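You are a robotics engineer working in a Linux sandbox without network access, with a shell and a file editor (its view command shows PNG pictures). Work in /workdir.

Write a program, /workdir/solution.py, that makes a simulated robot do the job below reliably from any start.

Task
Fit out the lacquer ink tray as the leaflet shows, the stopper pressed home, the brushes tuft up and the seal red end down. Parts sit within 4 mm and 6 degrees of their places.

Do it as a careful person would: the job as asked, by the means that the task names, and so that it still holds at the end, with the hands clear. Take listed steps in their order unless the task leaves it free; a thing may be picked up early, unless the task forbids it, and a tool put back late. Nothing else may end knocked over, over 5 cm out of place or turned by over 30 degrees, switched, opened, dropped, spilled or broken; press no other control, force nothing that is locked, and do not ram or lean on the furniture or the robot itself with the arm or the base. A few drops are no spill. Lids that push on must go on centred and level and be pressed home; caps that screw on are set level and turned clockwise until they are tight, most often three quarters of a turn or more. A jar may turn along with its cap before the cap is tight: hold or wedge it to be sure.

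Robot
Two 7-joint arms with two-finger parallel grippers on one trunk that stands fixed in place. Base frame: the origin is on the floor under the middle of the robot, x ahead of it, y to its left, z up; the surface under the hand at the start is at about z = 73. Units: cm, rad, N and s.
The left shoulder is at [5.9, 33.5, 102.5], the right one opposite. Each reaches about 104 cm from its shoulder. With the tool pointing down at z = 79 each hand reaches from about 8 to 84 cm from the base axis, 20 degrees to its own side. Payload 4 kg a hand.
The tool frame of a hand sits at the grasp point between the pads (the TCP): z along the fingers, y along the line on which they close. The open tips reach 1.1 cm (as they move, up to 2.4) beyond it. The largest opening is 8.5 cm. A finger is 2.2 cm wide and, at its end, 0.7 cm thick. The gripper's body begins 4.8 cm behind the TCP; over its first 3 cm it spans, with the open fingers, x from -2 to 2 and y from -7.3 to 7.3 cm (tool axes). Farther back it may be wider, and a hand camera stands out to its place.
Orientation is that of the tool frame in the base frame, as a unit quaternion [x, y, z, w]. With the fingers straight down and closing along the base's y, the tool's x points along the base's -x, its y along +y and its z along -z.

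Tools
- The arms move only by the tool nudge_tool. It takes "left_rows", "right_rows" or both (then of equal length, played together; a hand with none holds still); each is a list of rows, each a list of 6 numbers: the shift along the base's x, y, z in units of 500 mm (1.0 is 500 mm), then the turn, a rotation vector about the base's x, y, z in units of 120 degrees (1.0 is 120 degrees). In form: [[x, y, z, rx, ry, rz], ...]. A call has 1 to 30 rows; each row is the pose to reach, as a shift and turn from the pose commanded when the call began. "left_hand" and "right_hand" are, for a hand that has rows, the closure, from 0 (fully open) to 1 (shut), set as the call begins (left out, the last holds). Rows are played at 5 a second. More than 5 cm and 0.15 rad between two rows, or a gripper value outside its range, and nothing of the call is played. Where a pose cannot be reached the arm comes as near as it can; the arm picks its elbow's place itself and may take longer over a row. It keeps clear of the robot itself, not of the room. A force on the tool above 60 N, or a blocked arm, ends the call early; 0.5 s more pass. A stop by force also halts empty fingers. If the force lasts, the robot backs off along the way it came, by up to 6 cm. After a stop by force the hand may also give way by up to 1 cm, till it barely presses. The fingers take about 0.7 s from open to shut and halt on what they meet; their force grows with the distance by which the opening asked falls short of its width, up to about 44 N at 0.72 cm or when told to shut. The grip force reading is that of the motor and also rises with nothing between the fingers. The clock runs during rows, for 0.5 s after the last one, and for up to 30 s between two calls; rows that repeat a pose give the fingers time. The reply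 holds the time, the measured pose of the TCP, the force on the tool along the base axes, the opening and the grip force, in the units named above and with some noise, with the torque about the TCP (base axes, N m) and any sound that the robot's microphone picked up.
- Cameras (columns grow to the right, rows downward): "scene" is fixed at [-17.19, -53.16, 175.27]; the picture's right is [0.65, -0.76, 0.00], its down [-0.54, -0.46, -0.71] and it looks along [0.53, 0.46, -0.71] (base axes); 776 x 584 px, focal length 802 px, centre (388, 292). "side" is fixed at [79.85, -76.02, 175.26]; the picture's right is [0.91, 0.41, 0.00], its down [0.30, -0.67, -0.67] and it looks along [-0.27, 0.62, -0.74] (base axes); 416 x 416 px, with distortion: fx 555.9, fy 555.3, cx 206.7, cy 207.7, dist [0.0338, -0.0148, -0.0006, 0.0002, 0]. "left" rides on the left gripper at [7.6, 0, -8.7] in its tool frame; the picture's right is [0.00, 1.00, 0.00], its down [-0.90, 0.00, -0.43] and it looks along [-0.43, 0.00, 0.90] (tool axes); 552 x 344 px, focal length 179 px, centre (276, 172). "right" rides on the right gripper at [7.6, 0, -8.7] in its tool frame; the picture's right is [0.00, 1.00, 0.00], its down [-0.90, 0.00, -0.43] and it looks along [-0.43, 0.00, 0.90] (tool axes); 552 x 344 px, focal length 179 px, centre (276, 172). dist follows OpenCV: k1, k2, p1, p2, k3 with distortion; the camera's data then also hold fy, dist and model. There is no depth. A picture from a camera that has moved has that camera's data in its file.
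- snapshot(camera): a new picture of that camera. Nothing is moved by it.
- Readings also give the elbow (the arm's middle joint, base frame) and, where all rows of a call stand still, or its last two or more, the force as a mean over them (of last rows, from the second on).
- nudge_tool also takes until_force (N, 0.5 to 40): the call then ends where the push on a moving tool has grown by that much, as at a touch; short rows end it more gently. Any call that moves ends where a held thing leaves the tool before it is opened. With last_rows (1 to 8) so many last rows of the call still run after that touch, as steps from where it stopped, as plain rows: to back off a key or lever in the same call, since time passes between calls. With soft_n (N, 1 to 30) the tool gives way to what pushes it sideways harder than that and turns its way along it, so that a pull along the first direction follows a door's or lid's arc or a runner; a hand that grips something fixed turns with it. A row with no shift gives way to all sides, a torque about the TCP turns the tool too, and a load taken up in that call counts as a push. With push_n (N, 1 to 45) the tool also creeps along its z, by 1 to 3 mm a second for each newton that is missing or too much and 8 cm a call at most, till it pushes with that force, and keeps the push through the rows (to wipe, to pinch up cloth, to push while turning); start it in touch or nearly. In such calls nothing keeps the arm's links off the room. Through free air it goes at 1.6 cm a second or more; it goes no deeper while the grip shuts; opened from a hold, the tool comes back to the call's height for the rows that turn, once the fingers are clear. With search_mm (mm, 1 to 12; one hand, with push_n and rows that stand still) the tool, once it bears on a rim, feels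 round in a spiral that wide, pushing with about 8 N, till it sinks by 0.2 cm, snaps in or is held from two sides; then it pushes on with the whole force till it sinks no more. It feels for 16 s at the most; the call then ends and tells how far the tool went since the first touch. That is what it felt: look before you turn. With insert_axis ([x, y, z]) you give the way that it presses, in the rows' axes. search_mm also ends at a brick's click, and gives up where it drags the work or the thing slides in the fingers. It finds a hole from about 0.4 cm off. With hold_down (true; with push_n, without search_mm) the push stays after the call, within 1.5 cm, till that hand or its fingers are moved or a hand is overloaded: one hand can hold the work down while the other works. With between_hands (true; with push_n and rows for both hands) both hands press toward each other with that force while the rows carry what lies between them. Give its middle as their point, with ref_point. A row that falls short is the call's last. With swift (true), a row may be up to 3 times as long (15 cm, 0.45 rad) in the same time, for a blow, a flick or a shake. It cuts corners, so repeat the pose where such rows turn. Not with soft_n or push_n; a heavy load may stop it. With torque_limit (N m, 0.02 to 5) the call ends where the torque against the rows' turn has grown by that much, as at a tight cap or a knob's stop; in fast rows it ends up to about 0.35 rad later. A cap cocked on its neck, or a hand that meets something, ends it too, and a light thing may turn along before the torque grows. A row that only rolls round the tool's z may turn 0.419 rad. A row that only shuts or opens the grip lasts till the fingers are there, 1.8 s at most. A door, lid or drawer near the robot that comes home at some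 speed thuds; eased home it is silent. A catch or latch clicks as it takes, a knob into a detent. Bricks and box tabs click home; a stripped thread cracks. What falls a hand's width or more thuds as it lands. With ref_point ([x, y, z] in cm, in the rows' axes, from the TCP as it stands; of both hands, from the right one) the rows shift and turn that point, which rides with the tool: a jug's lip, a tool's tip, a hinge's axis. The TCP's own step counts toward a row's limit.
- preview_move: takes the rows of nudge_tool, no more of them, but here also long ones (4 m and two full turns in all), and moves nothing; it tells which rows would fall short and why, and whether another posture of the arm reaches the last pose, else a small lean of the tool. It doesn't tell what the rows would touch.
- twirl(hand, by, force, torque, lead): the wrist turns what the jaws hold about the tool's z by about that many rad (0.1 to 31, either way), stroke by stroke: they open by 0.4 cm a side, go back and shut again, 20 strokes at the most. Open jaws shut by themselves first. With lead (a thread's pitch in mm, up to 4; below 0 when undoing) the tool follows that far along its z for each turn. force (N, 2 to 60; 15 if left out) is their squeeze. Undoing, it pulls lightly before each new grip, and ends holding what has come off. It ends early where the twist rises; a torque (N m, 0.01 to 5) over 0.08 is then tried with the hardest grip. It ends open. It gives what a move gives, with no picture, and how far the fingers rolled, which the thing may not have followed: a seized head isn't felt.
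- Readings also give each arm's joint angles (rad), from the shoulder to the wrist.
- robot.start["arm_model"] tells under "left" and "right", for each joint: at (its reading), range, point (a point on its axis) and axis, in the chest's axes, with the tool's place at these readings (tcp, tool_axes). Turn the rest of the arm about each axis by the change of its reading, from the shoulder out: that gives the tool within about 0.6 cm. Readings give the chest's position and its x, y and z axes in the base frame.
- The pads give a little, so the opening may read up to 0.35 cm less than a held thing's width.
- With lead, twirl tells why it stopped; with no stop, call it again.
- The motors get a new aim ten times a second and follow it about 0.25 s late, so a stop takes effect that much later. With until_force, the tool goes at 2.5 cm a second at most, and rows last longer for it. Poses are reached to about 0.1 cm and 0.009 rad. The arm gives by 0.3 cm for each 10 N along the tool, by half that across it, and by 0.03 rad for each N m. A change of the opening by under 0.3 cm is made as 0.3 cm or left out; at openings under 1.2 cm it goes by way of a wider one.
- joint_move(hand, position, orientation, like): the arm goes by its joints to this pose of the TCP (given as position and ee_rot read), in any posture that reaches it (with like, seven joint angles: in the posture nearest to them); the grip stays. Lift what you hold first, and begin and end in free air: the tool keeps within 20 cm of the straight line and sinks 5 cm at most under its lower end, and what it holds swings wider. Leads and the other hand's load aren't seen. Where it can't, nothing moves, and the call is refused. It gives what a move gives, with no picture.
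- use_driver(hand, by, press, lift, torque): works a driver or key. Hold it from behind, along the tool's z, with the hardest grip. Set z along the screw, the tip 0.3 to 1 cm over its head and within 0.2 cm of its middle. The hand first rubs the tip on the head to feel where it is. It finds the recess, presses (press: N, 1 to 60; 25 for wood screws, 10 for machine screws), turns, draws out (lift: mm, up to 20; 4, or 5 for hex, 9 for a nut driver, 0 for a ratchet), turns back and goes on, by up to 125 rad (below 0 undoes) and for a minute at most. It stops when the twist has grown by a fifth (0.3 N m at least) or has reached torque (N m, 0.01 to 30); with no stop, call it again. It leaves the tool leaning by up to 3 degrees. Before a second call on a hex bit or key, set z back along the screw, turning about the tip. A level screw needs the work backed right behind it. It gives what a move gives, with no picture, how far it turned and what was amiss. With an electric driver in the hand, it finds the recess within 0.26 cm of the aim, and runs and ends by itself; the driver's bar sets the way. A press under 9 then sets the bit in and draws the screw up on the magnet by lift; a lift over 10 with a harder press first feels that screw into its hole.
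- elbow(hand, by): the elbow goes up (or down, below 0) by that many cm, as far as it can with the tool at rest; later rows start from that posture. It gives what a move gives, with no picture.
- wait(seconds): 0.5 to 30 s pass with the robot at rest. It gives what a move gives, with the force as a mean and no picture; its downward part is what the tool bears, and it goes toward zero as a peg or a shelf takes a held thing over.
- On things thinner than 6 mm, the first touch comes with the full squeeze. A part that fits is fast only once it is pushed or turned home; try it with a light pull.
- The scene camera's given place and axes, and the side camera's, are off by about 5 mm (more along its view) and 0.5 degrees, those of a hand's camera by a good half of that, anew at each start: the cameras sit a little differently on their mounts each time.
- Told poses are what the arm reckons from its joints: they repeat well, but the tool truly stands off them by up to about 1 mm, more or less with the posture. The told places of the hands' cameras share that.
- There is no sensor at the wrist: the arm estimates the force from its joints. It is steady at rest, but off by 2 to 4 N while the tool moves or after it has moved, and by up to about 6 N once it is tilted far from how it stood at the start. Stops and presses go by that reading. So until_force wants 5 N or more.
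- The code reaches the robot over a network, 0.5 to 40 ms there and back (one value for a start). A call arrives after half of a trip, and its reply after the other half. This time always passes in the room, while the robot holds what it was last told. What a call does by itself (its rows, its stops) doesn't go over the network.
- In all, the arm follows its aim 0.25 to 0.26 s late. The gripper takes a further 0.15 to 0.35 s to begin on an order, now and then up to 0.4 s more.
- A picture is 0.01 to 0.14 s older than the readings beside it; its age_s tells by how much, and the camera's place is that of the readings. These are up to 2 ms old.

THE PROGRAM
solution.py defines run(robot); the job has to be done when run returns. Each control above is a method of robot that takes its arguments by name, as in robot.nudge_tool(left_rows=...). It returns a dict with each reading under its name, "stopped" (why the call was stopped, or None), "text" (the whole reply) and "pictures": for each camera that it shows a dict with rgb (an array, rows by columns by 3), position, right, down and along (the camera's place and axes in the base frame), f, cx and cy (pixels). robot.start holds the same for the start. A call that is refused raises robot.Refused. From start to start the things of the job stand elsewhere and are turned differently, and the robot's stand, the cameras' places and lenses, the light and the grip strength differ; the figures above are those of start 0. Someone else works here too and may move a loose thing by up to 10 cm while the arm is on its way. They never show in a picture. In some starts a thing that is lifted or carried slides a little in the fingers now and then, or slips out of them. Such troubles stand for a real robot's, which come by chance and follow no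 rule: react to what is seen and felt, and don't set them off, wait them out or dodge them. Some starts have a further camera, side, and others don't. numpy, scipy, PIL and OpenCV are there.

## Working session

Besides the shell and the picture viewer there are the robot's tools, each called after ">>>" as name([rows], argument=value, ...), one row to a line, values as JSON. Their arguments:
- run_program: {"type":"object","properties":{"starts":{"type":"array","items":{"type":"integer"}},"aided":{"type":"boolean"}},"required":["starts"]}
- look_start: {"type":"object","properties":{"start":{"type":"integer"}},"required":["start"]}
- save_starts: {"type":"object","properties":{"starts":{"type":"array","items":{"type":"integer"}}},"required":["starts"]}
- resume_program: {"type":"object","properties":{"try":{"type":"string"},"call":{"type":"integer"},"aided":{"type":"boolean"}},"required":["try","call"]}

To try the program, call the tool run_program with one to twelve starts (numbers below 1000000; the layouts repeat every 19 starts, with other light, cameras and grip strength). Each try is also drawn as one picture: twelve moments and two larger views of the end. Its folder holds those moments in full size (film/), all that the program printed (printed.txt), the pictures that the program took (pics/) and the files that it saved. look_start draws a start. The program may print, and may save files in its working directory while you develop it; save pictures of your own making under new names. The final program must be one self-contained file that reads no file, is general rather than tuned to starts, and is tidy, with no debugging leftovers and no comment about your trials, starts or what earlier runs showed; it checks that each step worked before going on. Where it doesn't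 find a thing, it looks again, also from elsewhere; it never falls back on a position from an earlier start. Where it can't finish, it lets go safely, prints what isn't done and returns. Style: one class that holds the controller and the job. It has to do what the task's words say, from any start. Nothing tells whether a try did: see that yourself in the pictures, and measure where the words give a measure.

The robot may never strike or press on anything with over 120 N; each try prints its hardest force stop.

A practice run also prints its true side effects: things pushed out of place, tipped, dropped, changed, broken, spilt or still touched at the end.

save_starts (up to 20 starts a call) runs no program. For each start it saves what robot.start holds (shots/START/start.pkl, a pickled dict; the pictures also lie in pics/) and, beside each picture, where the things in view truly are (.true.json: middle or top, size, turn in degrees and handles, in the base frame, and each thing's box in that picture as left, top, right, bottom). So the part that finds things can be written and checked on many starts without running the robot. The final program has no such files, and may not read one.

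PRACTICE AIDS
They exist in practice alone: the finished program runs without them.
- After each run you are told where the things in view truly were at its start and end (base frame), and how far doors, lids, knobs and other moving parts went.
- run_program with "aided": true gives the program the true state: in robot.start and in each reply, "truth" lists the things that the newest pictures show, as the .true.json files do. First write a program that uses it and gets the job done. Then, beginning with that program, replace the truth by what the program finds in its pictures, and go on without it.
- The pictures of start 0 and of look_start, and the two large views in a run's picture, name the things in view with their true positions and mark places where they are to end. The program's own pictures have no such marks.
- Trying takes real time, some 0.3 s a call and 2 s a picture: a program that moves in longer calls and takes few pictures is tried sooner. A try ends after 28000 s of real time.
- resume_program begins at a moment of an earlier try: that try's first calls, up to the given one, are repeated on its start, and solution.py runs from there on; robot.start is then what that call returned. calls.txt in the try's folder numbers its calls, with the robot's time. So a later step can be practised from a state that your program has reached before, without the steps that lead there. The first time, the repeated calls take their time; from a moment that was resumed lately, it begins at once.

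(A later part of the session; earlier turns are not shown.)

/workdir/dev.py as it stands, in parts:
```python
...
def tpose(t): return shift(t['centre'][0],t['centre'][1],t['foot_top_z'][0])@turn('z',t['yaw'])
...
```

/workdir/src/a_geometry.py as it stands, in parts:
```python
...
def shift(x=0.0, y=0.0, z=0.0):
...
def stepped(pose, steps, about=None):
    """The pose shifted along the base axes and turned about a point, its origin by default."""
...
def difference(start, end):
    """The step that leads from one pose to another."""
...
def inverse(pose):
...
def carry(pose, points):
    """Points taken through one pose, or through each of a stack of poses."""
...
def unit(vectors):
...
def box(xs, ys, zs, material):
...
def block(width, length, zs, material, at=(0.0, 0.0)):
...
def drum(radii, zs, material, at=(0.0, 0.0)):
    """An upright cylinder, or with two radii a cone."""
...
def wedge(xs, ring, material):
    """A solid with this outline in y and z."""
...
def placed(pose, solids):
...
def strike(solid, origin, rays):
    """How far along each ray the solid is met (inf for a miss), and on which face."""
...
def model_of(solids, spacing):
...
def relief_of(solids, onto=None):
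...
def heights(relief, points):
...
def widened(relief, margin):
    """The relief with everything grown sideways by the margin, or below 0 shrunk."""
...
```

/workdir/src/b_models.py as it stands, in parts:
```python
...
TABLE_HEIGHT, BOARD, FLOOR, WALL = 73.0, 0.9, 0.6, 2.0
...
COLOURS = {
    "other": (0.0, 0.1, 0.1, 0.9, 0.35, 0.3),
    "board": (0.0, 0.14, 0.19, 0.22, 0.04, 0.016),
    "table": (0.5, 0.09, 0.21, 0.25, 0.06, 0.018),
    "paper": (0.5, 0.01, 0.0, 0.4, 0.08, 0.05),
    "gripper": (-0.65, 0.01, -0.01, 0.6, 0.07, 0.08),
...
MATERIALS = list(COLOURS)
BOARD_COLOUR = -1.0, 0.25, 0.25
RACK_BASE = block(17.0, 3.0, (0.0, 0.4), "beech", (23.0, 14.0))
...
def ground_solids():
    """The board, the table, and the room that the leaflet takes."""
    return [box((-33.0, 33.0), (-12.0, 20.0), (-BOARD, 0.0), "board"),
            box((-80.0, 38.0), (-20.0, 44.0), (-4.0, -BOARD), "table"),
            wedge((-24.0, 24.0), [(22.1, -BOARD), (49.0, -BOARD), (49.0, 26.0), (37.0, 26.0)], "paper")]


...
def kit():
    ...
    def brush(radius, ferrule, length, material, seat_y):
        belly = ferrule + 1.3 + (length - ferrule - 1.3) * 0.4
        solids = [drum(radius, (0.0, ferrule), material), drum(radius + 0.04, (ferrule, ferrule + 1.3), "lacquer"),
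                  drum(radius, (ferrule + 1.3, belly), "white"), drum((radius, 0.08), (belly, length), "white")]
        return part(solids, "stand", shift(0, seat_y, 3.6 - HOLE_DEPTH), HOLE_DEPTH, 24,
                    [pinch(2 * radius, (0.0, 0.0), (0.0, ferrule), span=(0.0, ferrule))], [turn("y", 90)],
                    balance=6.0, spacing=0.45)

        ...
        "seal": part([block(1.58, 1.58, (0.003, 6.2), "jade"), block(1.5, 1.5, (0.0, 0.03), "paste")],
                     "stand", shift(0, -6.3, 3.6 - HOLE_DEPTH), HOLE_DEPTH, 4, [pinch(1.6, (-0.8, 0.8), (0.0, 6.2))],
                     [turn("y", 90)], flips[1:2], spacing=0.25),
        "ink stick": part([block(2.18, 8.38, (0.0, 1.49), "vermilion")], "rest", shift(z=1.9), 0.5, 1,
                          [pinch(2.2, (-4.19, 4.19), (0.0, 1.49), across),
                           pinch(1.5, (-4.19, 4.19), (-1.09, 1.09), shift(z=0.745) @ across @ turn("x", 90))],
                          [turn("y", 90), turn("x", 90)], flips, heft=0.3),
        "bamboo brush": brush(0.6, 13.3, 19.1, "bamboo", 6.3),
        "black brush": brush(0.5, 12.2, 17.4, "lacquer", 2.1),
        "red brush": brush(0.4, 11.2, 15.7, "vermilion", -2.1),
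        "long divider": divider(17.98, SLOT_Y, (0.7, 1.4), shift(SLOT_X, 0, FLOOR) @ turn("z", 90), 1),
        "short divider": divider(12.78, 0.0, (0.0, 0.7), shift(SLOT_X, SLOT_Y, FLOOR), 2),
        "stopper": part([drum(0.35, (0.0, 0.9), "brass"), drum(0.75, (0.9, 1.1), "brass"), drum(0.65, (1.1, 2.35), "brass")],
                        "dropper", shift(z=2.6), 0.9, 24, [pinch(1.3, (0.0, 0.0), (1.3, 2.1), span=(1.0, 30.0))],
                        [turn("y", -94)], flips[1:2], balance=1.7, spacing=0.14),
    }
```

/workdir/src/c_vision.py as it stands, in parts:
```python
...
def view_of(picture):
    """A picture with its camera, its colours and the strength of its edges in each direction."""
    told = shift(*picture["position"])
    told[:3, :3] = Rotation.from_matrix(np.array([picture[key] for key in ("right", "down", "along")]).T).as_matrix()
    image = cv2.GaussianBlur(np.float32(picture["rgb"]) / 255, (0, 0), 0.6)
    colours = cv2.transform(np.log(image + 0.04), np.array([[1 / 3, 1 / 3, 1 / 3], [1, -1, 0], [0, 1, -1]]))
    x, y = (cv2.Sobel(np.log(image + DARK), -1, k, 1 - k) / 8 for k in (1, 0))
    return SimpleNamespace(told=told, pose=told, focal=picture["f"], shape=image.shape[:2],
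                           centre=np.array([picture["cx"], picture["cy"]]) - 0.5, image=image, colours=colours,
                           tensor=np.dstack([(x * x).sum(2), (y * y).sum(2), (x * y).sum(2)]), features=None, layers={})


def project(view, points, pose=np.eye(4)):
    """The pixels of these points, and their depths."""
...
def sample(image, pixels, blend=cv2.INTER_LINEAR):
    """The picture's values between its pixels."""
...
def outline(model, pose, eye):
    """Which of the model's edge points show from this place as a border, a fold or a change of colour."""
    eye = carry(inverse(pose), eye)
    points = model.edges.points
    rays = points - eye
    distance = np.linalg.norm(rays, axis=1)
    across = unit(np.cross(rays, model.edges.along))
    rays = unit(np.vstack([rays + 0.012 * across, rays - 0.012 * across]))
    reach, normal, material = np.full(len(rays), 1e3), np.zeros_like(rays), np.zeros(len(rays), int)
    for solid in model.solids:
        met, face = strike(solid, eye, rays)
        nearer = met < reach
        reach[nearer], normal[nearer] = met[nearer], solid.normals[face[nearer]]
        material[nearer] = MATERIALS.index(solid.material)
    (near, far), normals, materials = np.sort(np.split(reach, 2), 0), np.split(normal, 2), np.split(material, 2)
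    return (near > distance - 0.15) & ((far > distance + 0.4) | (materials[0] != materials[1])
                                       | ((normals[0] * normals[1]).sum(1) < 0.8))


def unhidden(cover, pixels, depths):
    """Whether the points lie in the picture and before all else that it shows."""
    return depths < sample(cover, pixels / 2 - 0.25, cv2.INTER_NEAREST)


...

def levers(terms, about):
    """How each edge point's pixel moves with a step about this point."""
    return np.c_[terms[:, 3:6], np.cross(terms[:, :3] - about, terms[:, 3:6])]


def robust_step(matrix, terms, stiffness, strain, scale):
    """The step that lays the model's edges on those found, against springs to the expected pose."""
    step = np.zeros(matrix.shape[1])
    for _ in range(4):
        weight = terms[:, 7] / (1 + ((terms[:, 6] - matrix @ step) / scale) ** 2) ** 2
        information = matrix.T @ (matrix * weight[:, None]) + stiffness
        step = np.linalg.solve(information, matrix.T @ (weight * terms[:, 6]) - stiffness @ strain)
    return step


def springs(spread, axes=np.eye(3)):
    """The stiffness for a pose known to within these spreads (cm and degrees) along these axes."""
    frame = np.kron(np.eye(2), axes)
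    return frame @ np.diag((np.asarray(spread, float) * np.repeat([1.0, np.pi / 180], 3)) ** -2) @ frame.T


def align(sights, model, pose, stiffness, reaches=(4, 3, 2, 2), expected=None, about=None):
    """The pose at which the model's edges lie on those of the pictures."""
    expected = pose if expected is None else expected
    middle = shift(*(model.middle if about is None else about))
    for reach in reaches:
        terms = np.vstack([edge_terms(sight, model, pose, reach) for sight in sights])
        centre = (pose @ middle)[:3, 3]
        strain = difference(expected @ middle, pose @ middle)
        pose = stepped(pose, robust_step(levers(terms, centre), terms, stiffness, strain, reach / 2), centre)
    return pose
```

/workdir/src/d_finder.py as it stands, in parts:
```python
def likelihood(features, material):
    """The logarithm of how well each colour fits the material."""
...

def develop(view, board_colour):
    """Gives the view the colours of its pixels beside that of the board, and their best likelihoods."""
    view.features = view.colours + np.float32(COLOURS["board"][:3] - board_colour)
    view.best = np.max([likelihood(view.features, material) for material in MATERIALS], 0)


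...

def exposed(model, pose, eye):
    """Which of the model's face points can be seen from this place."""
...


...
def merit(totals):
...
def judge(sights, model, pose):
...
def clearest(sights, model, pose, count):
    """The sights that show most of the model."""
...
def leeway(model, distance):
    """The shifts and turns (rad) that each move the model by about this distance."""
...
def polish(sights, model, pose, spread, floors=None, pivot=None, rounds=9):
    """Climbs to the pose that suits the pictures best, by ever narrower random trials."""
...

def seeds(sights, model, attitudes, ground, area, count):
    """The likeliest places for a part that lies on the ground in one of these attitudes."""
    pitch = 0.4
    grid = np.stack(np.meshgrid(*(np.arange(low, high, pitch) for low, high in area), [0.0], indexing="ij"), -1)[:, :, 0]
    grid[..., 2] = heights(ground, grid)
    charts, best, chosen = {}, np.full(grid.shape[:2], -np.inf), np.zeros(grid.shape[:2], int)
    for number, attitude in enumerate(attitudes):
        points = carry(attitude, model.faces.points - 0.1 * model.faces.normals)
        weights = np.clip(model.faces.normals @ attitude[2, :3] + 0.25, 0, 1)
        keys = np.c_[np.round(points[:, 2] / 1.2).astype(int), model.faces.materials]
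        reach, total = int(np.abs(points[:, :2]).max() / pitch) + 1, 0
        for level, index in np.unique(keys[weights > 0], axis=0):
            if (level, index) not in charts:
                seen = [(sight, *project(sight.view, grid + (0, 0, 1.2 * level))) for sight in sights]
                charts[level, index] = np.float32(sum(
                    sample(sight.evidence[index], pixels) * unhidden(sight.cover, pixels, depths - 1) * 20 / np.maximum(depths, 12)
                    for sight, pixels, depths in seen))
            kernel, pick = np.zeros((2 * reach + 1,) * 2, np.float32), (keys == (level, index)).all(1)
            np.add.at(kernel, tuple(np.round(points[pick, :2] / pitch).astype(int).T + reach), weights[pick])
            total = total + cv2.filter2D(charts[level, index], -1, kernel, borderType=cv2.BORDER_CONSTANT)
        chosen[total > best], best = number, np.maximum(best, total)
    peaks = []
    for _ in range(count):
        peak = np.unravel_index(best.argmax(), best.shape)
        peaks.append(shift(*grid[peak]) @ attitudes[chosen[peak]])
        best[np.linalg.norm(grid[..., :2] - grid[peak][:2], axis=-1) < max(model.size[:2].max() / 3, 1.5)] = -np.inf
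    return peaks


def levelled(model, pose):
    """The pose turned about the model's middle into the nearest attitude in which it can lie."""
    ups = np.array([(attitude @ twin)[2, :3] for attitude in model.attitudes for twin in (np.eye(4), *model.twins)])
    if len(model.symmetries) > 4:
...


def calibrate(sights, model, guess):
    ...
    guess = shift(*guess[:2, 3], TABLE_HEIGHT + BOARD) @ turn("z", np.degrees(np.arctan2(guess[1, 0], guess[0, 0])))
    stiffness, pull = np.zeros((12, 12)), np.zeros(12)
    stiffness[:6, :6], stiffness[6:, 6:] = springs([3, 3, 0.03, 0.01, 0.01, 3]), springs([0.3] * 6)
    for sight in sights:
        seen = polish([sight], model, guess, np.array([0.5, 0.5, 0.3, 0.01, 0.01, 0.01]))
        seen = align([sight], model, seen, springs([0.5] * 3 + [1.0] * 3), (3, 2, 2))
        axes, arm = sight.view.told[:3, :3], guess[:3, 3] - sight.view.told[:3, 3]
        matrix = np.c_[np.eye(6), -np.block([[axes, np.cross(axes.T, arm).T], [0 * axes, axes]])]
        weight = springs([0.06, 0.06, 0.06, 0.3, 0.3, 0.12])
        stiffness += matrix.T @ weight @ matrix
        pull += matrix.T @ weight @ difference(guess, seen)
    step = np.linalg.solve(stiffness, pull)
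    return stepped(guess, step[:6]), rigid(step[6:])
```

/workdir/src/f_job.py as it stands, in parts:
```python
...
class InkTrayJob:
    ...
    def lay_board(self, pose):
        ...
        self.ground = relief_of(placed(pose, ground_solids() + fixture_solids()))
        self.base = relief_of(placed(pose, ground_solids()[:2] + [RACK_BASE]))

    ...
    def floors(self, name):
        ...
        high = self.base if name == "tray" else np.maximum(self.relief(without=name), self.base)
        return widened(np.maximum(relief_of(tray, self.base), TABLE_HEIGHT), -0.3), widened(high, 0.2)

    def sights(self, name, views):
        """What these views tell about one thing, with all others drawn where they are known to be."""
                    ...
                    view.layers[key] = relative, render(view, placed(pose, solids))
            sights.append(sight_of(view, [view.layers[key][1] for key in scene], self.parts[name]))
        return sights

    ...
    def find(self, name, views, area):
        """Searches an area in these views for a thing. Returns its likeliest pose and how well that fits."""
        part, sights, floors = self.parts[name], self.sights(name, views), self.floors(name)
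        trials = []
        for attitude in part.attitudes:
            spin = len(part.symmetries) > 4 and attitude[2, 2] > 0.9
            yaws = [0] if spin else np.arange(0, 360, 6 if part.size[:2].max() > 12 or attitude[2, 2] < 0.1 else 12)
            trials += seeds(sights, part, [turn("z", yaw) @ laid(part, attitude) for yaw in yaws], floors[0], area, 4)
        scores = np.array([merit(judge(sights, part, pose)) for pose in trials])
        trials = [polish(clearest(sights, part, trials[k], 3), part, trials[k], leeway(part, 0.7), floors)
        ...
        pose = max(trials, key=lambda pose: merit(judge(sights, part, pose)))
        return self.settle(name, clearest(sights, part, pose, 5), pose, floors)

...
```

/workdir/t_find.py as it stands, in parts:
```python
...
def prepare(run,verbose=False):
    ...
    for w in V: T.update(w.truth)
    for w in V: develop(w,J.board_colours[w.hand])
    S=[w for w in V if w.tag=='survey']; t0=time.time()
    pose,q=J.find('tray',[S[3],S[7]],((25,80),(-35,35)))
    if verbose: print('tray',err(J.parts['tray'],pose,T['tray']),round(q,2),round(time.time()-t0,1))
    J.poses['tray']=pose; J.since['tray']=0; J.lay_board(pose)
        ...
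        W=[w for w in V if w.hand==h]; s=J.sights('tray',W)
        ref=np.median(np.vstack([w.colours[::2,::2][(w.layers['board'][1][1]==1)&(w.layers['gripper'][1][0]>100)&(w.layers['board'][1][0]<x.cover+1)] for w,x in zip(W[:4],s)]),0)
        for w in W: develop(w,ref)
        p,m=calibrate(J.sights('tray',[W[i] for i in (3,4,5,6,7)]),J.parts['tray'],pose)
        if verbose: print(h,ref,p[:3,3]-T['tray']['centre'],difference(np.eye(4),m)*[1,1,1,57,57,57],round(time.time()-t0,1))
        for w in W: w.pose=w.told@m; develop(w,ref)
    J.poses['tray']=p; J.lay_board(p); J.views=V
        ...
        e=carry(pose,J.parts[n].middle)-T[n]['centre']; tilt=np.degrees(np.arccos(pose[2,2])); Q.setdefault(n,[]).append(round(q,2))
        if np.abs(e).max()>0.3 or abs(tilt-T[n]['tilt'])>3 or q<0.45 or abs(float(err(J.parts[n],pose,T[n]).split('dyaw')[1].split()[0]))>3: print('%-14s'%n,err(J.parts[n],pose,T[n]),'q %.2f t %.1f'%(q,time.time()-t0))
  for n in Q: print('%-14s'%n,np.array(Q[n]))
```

View /workdir/v/a.png

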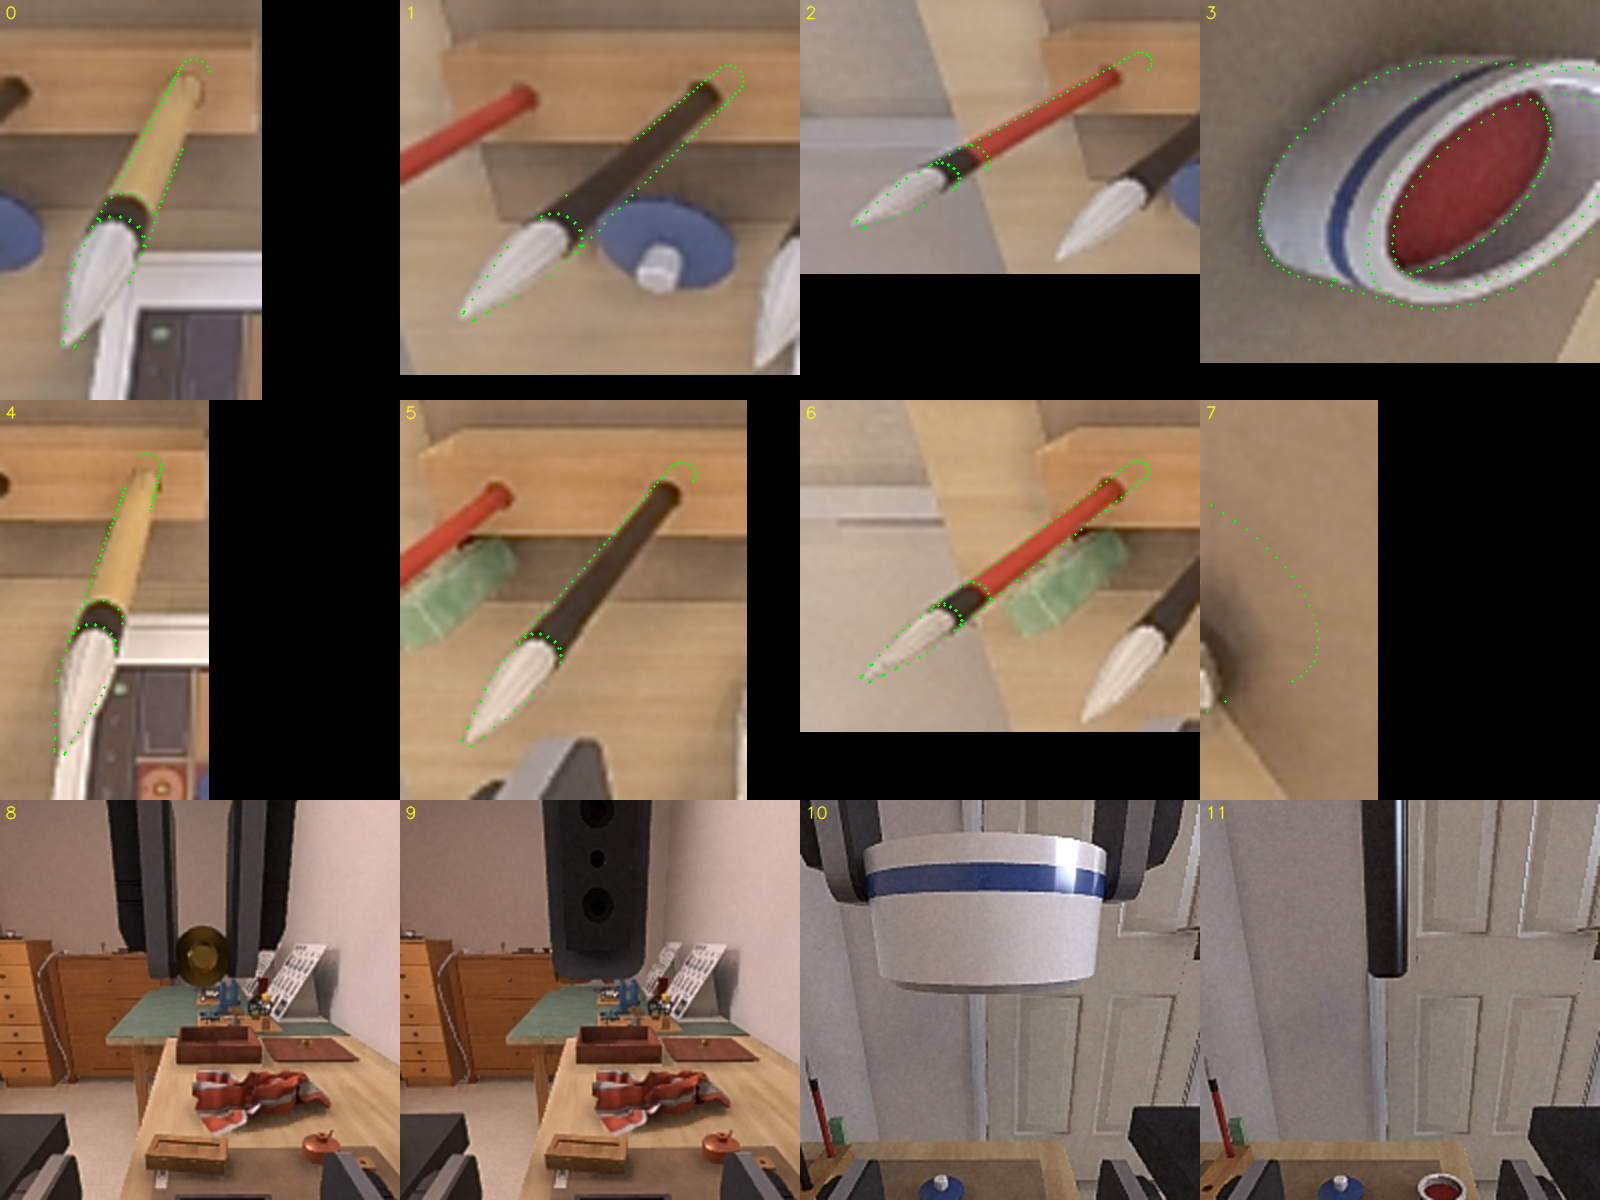

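```bash
cd /workdir && python - <<'E'
c=open('src/c_vision.py').read()
i=c.index('    rays = unit(np.vstack([rays + 0.012'); j=c.index('def unhidden')
c=c[:i]+'''    rays = unit(np.vstack([rays, rays + 0.012 * across, rays - 0.012 * across]))
    reach, normal, material = np.full(len(rays), 1e3), np.zeros_like(rays), np.zeros(len(rays), int)
    for solid in model.solids:
        met, face = strike(solid, eye, rays)
        nearer = met < reach
        reach[nearer], normal[nearer] = met[nearer], solid.normals[face[nearer]]
        material[nearer] = MATERIALS.index(solid.material)
    reach, normal, material = (np.split(values, 3) for values in (reach, normal, material))
    border = (np.maximum(*reach[1:]) > distance + 0.4) & (abs(reach[1] - reach[2]) > 0.4)
    return (reach[0] > distance - 0.05) & (border | (material[1] != material[2]) | ((normal[1] * normal[2]).sum(1) < 0.8) & (reach[1] < 1e3))


'''+c[j:]
c=c.replace('''    colours = cv2.transform(np.log(image + 0.04), np.array([[1 / 3, 1 / 3, 1 / 3], [1, -1, 0], [0, 1, -1]]))
''','''    colours = cv2.transform(np.log(cv2.GaussianBlur(image, (0, 0), 0.6) + 0.04),
                            np.array([[1 / 3, 1 / 3, 1 / 3], [1, -1, 0], [0, 1, -1]]))
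''')
open('src/c_vision.py','w').write(c)
b=open('src/b_models.py').read()
b=b.replace('''    "jade":''','''    "ebony": (-0.9, 0.18, 0.2, 0.35, 0.1, 0.04),
    "jade":''').replace('17.4, "lacquer"','17.4, "ebony"').replace('(ferrule, ferrule + 1.3), "lacquer")','(ferrule, ferrule + 1.3), "horn")')
b=b.replace('''    "jade":''','''    "horn": (-1.0, 0.16, 0.13, 0.4, 0.12, 0.06),
    "jade":''')
b=b.replace('box((-80.0, 38.0), (-20.0, 44.0)','box((-80.0, 39.0), (-16.0, 44.0)').replace('wedge((-24.0, 24.0), [(22.1, -BOARD), (49.0, -BOARD), (49.0, 26.0), (37.0, 26.0)]','wedge((-21.0, 21.0), [(22.1, -BOARD), (41.5, -BOARD), (38.0, 25.6), (37.2, 25.6)]')
b=b.replace('BOARD_COLOUR = -1.0, 0.25, 0.25','BOARD_COLOUR = -1.15, 0.26, 0.25')
open('src/b_models.py','w').write(b)
d=open('src/d_finder.py').read()
i=d.index('def develop'); j=d.index('def exposed')
d=d[:i]+'''def lighting(view, expected, usual):
    """The colour that the light gives the board at each pixel, told from the bare board and table nearby."""
    means = np.float32([colour[:3] for colour in COLOURS.values()])
    colours = view.colours[::4, ::4] - means[expected[::2, ::2]] + means[1]
    field = np.broadcast_to(np.float32(usual), colours.shape)
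    for tolerance, reach in ((2.0, 40), (1.0, 9)):
        misfit = (((colours - field) / (0.4, 0.04, 0.05) / tolerance) ** 2).sum(2, keepdims=True)
        weight = np.float32(np.isin(expected[::2, ::2, None], (1, 2)) / (1 + misfit) ** 2)
        sums = cv2.GaussianBlur(np.dstack([weight * (colours - field), weight]), (0, 0), reach)
        field = field + sums[..., :3] / (sums[..., 3:] + 0.04)
    return cv2.resize(field, view.shape[::-1])


def sight_of(view, layers, model, board_colour):
    """What a view tells about a model, given the rendered layers of everything else."""
    depths = np.stack([depth for depth, _ in layers])
    expected = np.take_along_axis(np.stack([material for _, material in layers]), depths.argmin(0)[None], 0)[0]
    cover = cv2.erode(depths.min(0), np.ones((3, 3))) + 0.3
    cover[[0, -1]] = cover[:, [0, -1]] = 0
    if view.features is None:
        view.features = view.colours - lighting(view, expected, board_colour) + np.float32(COLOURS["board"][:3])
        view.best = np.max([likelihood(view.features, material) for material in MATERIALS], 0)
    background = view.best - 2
    for index in np.unique(expected):
        region = cv2.resize(np.uint8(expected == index), view.shape[::-1], interpolation=cv2.INTER_NEAREST)
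        region = cv2.dilate(region, np.ones((3, 3))) > 0
        known = likelihood(view.features[region][None], MATERIALS[index])[0] if index else view.best[region] - 0.5
        background[region] = np.maximum(background[region], known)
    evidence = {index: np.clip(likelihood(view.features, MATERIALS[index]) - background, -2, 2)
                for index in np.unique(model.faces.materials)}
    return SimpleNamespace(view=view, cover=cover, evidence=evidence, expected=expected)


'''+d[j:]
i=d.index('def seeds'); j=d.index('def levelled')
d=d[:i]+'''def seeds(sights, model, attitudes, ground, area, count):
    """The likeliest places for a part that lies on the ground in one of these attitudes."""
    pitch = 0.4
    grid = np.stack(np.meshgrid(*(np.arange(low, high, pitch) for low, high in area), [0.0], indexing="ij"), -1)[:, :, 0]
    grid[..., 2] = heights(ground, grid)
    charts, scores = {}, []
    for attitude in attitudes:
        points = carry(attitude, model.faces.points - 0.1 * model.faces.normals)
        weights = np.clip(model.faces.normals @ attitude[2, :3] + 0.25, 0, 1)
        keys = np.c_[np.round(points[:, 2] / 1.2).astype(int), model.faces.materials]
        reach, total = int(np.abs(points[:, :2]).max() / pitch) + 1, 0
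        for level, index in np.unique(keys[weights > 0], axis=0):
            if (level, index) not in charts:
                seen = [(sight, *project(sight.view, grid + (0, 0, 1.2 * level))) for sight in sights]
                charts[level, index] = np.float32(sum(
                    sample(sight.evidence[index], pixels) * unhidden(sight.cover, pixels, depths - 1) * 20 / np.maximum(depths, 12)
                    for sight, pixels, depths in seen))
            kernel, pick = np.zeros((2 * reach + 1,) * 2, np.float32), (keys == (level, index)).all(1)
            np.add.at(kernel, tuple(np.round(points[pick, :2] / pitch).astype(int).T + reach), weights[pick])
            total = total + cv2.filter2D(charts[level, index], -1, kernel, borderType=cv2.BORDER_CONSTANT)
        scores.append(total - 0.6 * cv2.GaussianBlur(total, (0, 0), 1.5 / pitch))
    chosen, best, peaks = np.argmax(scores, 0), np.max(scores, 0), []
    best[abs(grid[..., 2] - TABLE_HEIGHT) > 10] = -np.inf
    for _ in range(count):
        peak = np.unravel_index(best.argmax(), best.shape)
        peaks.append(shift(*grid[peak]) @ attitudes[chosen[peak]])
        near = abs(carry(inverse(peaks[-1]), grid) - model.middle) < model.size / 2 + 1.0
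        best[near.all(-1)] = -np.inf
    return peaks


'''+d[j:]
d=d.replace('''    for sight in sights:
        seen = polish([sight], model, guess, np.array([0.5, 0.5, 0.3, 0.01, 0.01, 0.01]))
        seen = align([sight], model, seen, springs([0.5] * 3 + [1.0] * 3), (3, 2, 2))
        axes, arm = sight.view.told[:3, :3], guess[:3, 3] - sight.view.told[:3, 3]
        matrix = np.c_[np.eye(6), -np.block([[axes, np.cross(axes.T, arm).T], [0 * axes, axes]])]
        weight = springs([0.06, 0.06, 0.06, 0.3, 0.3, 0.12])
        stiffness += matrix.T @ weight @ matrix
        pull += matrix.T @ weight @ difference(guess, seen)
    step = np.linalg.solve(stiffness, pull)
''','''    scale, matrices, offsets = np.sqrt(springs([0.06, 0.06, 0.06, 0.3, 0.3, 0.12])), [], []
    for sight in sights:
        seen = polish([sight], model, guess, np.array([0.5, 0.5, 0.3, 0.01, 0.01, 0.01]))
        seen = align([sight], model, seen, springs([0.5] * 3 + [1.0] * 3), (3, 2, 2))
        axes, arm = sight.view.told[:3, :3], guess[:3, 3] - sight.view.told[:3, 3]
        matrices.append(scale @ np.c_[np.eye(6), -np.block([[axes, np.cross(axes.T, arm).T], [0 * axes, axes]])])
        offsets.append(scale @ difference(guess, seen))
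    step = robust_step(np.vstack(matrices), np.concatenate(offsets), 1.0, stiffness, np.zeros(12), 6.0)
''').replace('stiffness, pull = np.zeros((12, 12)), np.zeros(12)','stiffness = np.zeros((12, 12))')
open('src/d_finder.py','w').write(d)
c=open('src/c_vision.py').read()
i=c.index('def robust_step'); j=c.index('def springs')
c=c[:i]+'''def robust_step(matrix, offsets, weights, stiffness, strain, scale):
    """The step that explains the offsets, outliers aside, against springs to the expected pose."""
    step = np.zeros(matrix.shape[1])
    for _ in range(4):
        weight = weights / (1 + ((offsets - matrix @ step) / scale) ** 2) ** 2
        information = matrix.T @ (matrix * weight[:, None]) + stiffness
        step = np.linalg.solve(information, matrix.T @ (weight * offsets) - stiffness @ strain)
    return step


'''+c[j:]
i=c.index('def levers'); j=c.index('def robust_step'); c=c[:i]+c[j:]
c=c.replace('''        pose = stepped(pose, robust_step(levers(terms, centre), terms, stiffness, strain, reach / 2), centre)''','''        levers = np.c_[terms[:, 3:6], np.cross(terms[:, :3] - centre, terms[:, 3:6])]
        pose = stepped(pose, robust_step(levers, terms[:, 6], terms[:, 7], stiffness, strain, reach / 2), centre)''')
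open('src/c_vision.py','w').write(c)
f=open('src/f_job.py').read()
f=f.replace('self.parts[name]))\n        return sights','self.parts[name],\n                                   self.board_colours[view.hand]))\n        return sights')
f=f.replace('''widened(np.maximum(relief_of(tray, self.base), TABLE_HEIGHT), -0.3)''','''widened(relief_of(tray, self.base), -0.3)''')
f=f.replace('''        self.base = relief_of(placed(pose, ground_solids()[:2] + [RACK_BASE]))''','''        self.base = relief_of(placed(pose, ground_solids() + [RACK_BASE]))''')
i=f.index('        scores = np.array([merit'); j=f.index('        return self.settle')
f=f[:i]+'''        for count, rounds, keep in ((2, 3, 3), (3, 6, 1)):
            trials = [polish(clearest(sights, part, pose, count), part, pose, leeway(part, 2 / rounds), floors, rounds=rounds)
                      for pose in trials]
            trials = sorted(trials, key=lambda pose: -merit(judge(clearest(sights, part, pose, 4), part, pose)))[:keep]
        pose = trials[0]
'''+f[j:]
f=f.replace('floors[0], area, 4)','floors[0], area,\n                            3 if trials else 6)')
open('src/f_job.py','w').write(f)
t=open('t_find.py').read()
t=t.replace("    for w in V: develop(w,J.board_colours[w.hand])\n","").replace("        for w in W: develop(w,ref)\n","        J.board_colours[h]=ref\n        for w in W: w.features=None\n").replace("; develop(w,ref)","")
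t=t.replace("(w.layers['board'][1][1]==1)&(w.layers['gripper'][1][0]>100)&(w.layers['board'][1][0]<x.cover+1)","x.expected==1")
t=t.replace("if verbose: print(h,","if verbose>1: print(h,").replace("if verbose: print('tray'","if verbose>1: print('tray'").replace("split()[0]))>3:","split()[0]))%177>6 and n!='dropper':").replace("q<0.45","q<0.3")
open('t_find.py','w').write(t)
E
cat > t_b.py <<'E'
from t_find import *
D=[]
for s in (0,1,5,9):
    J,V,T=prepare(f'005_start{s}'); D.append((J,V,T))
for n,r,f0,L,m in (('bamboo brush',.6,13.3,19.1,'bamboo'),('black brush',.5,12.2,17.4,'ebony'),('red brush',.4,11.2,15.7,'vermilion')):
    S=[(J.sights(n,V[10:12]),tpose(T[n])) for J,V,T in D]
    def sc(p):
        a,b,c,d,e,g=p
        M=model_of([drum(r,(0,a),m),drum(r+g,(a,b),'horn'),drum((r+e,r+d),(b,c),'white'),drum((r+d,.08),(c,L),'white')],0.25)
        return sum(merit(judge(s,M,t)) for s,t in S)
    p=np.array([f0,f0+1.4,f0+1.3+(L-f0-1.3)*.4,0,-.05,.04]); st=np.array([.1,.1,.3,.03,.03,.02]); best=sc(p); b0=best
    for it in range(5):
        for k in range(6):
            for sg in (1,-1):
                q=p.copy(); q[k]+=sg*st[k]; v=sc(q)
                if v>best: best,p=v,q; break
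    print(n,p,b0,best)
E
python t_b.py
```

```text
bamboo brush [13.5  15.   16.7   0.   -0.02 -0.02] 250.98844968600864 274.9861386634079
black brush [12.4  14.   14.76 -0.03 -0.02 -0.02] 170.21367247227138 186.22901827008735
red brush [11.5  12.9  13.78  0.03 -0.05 -0.  ] 131.66273978061412 145.55726368760492
```

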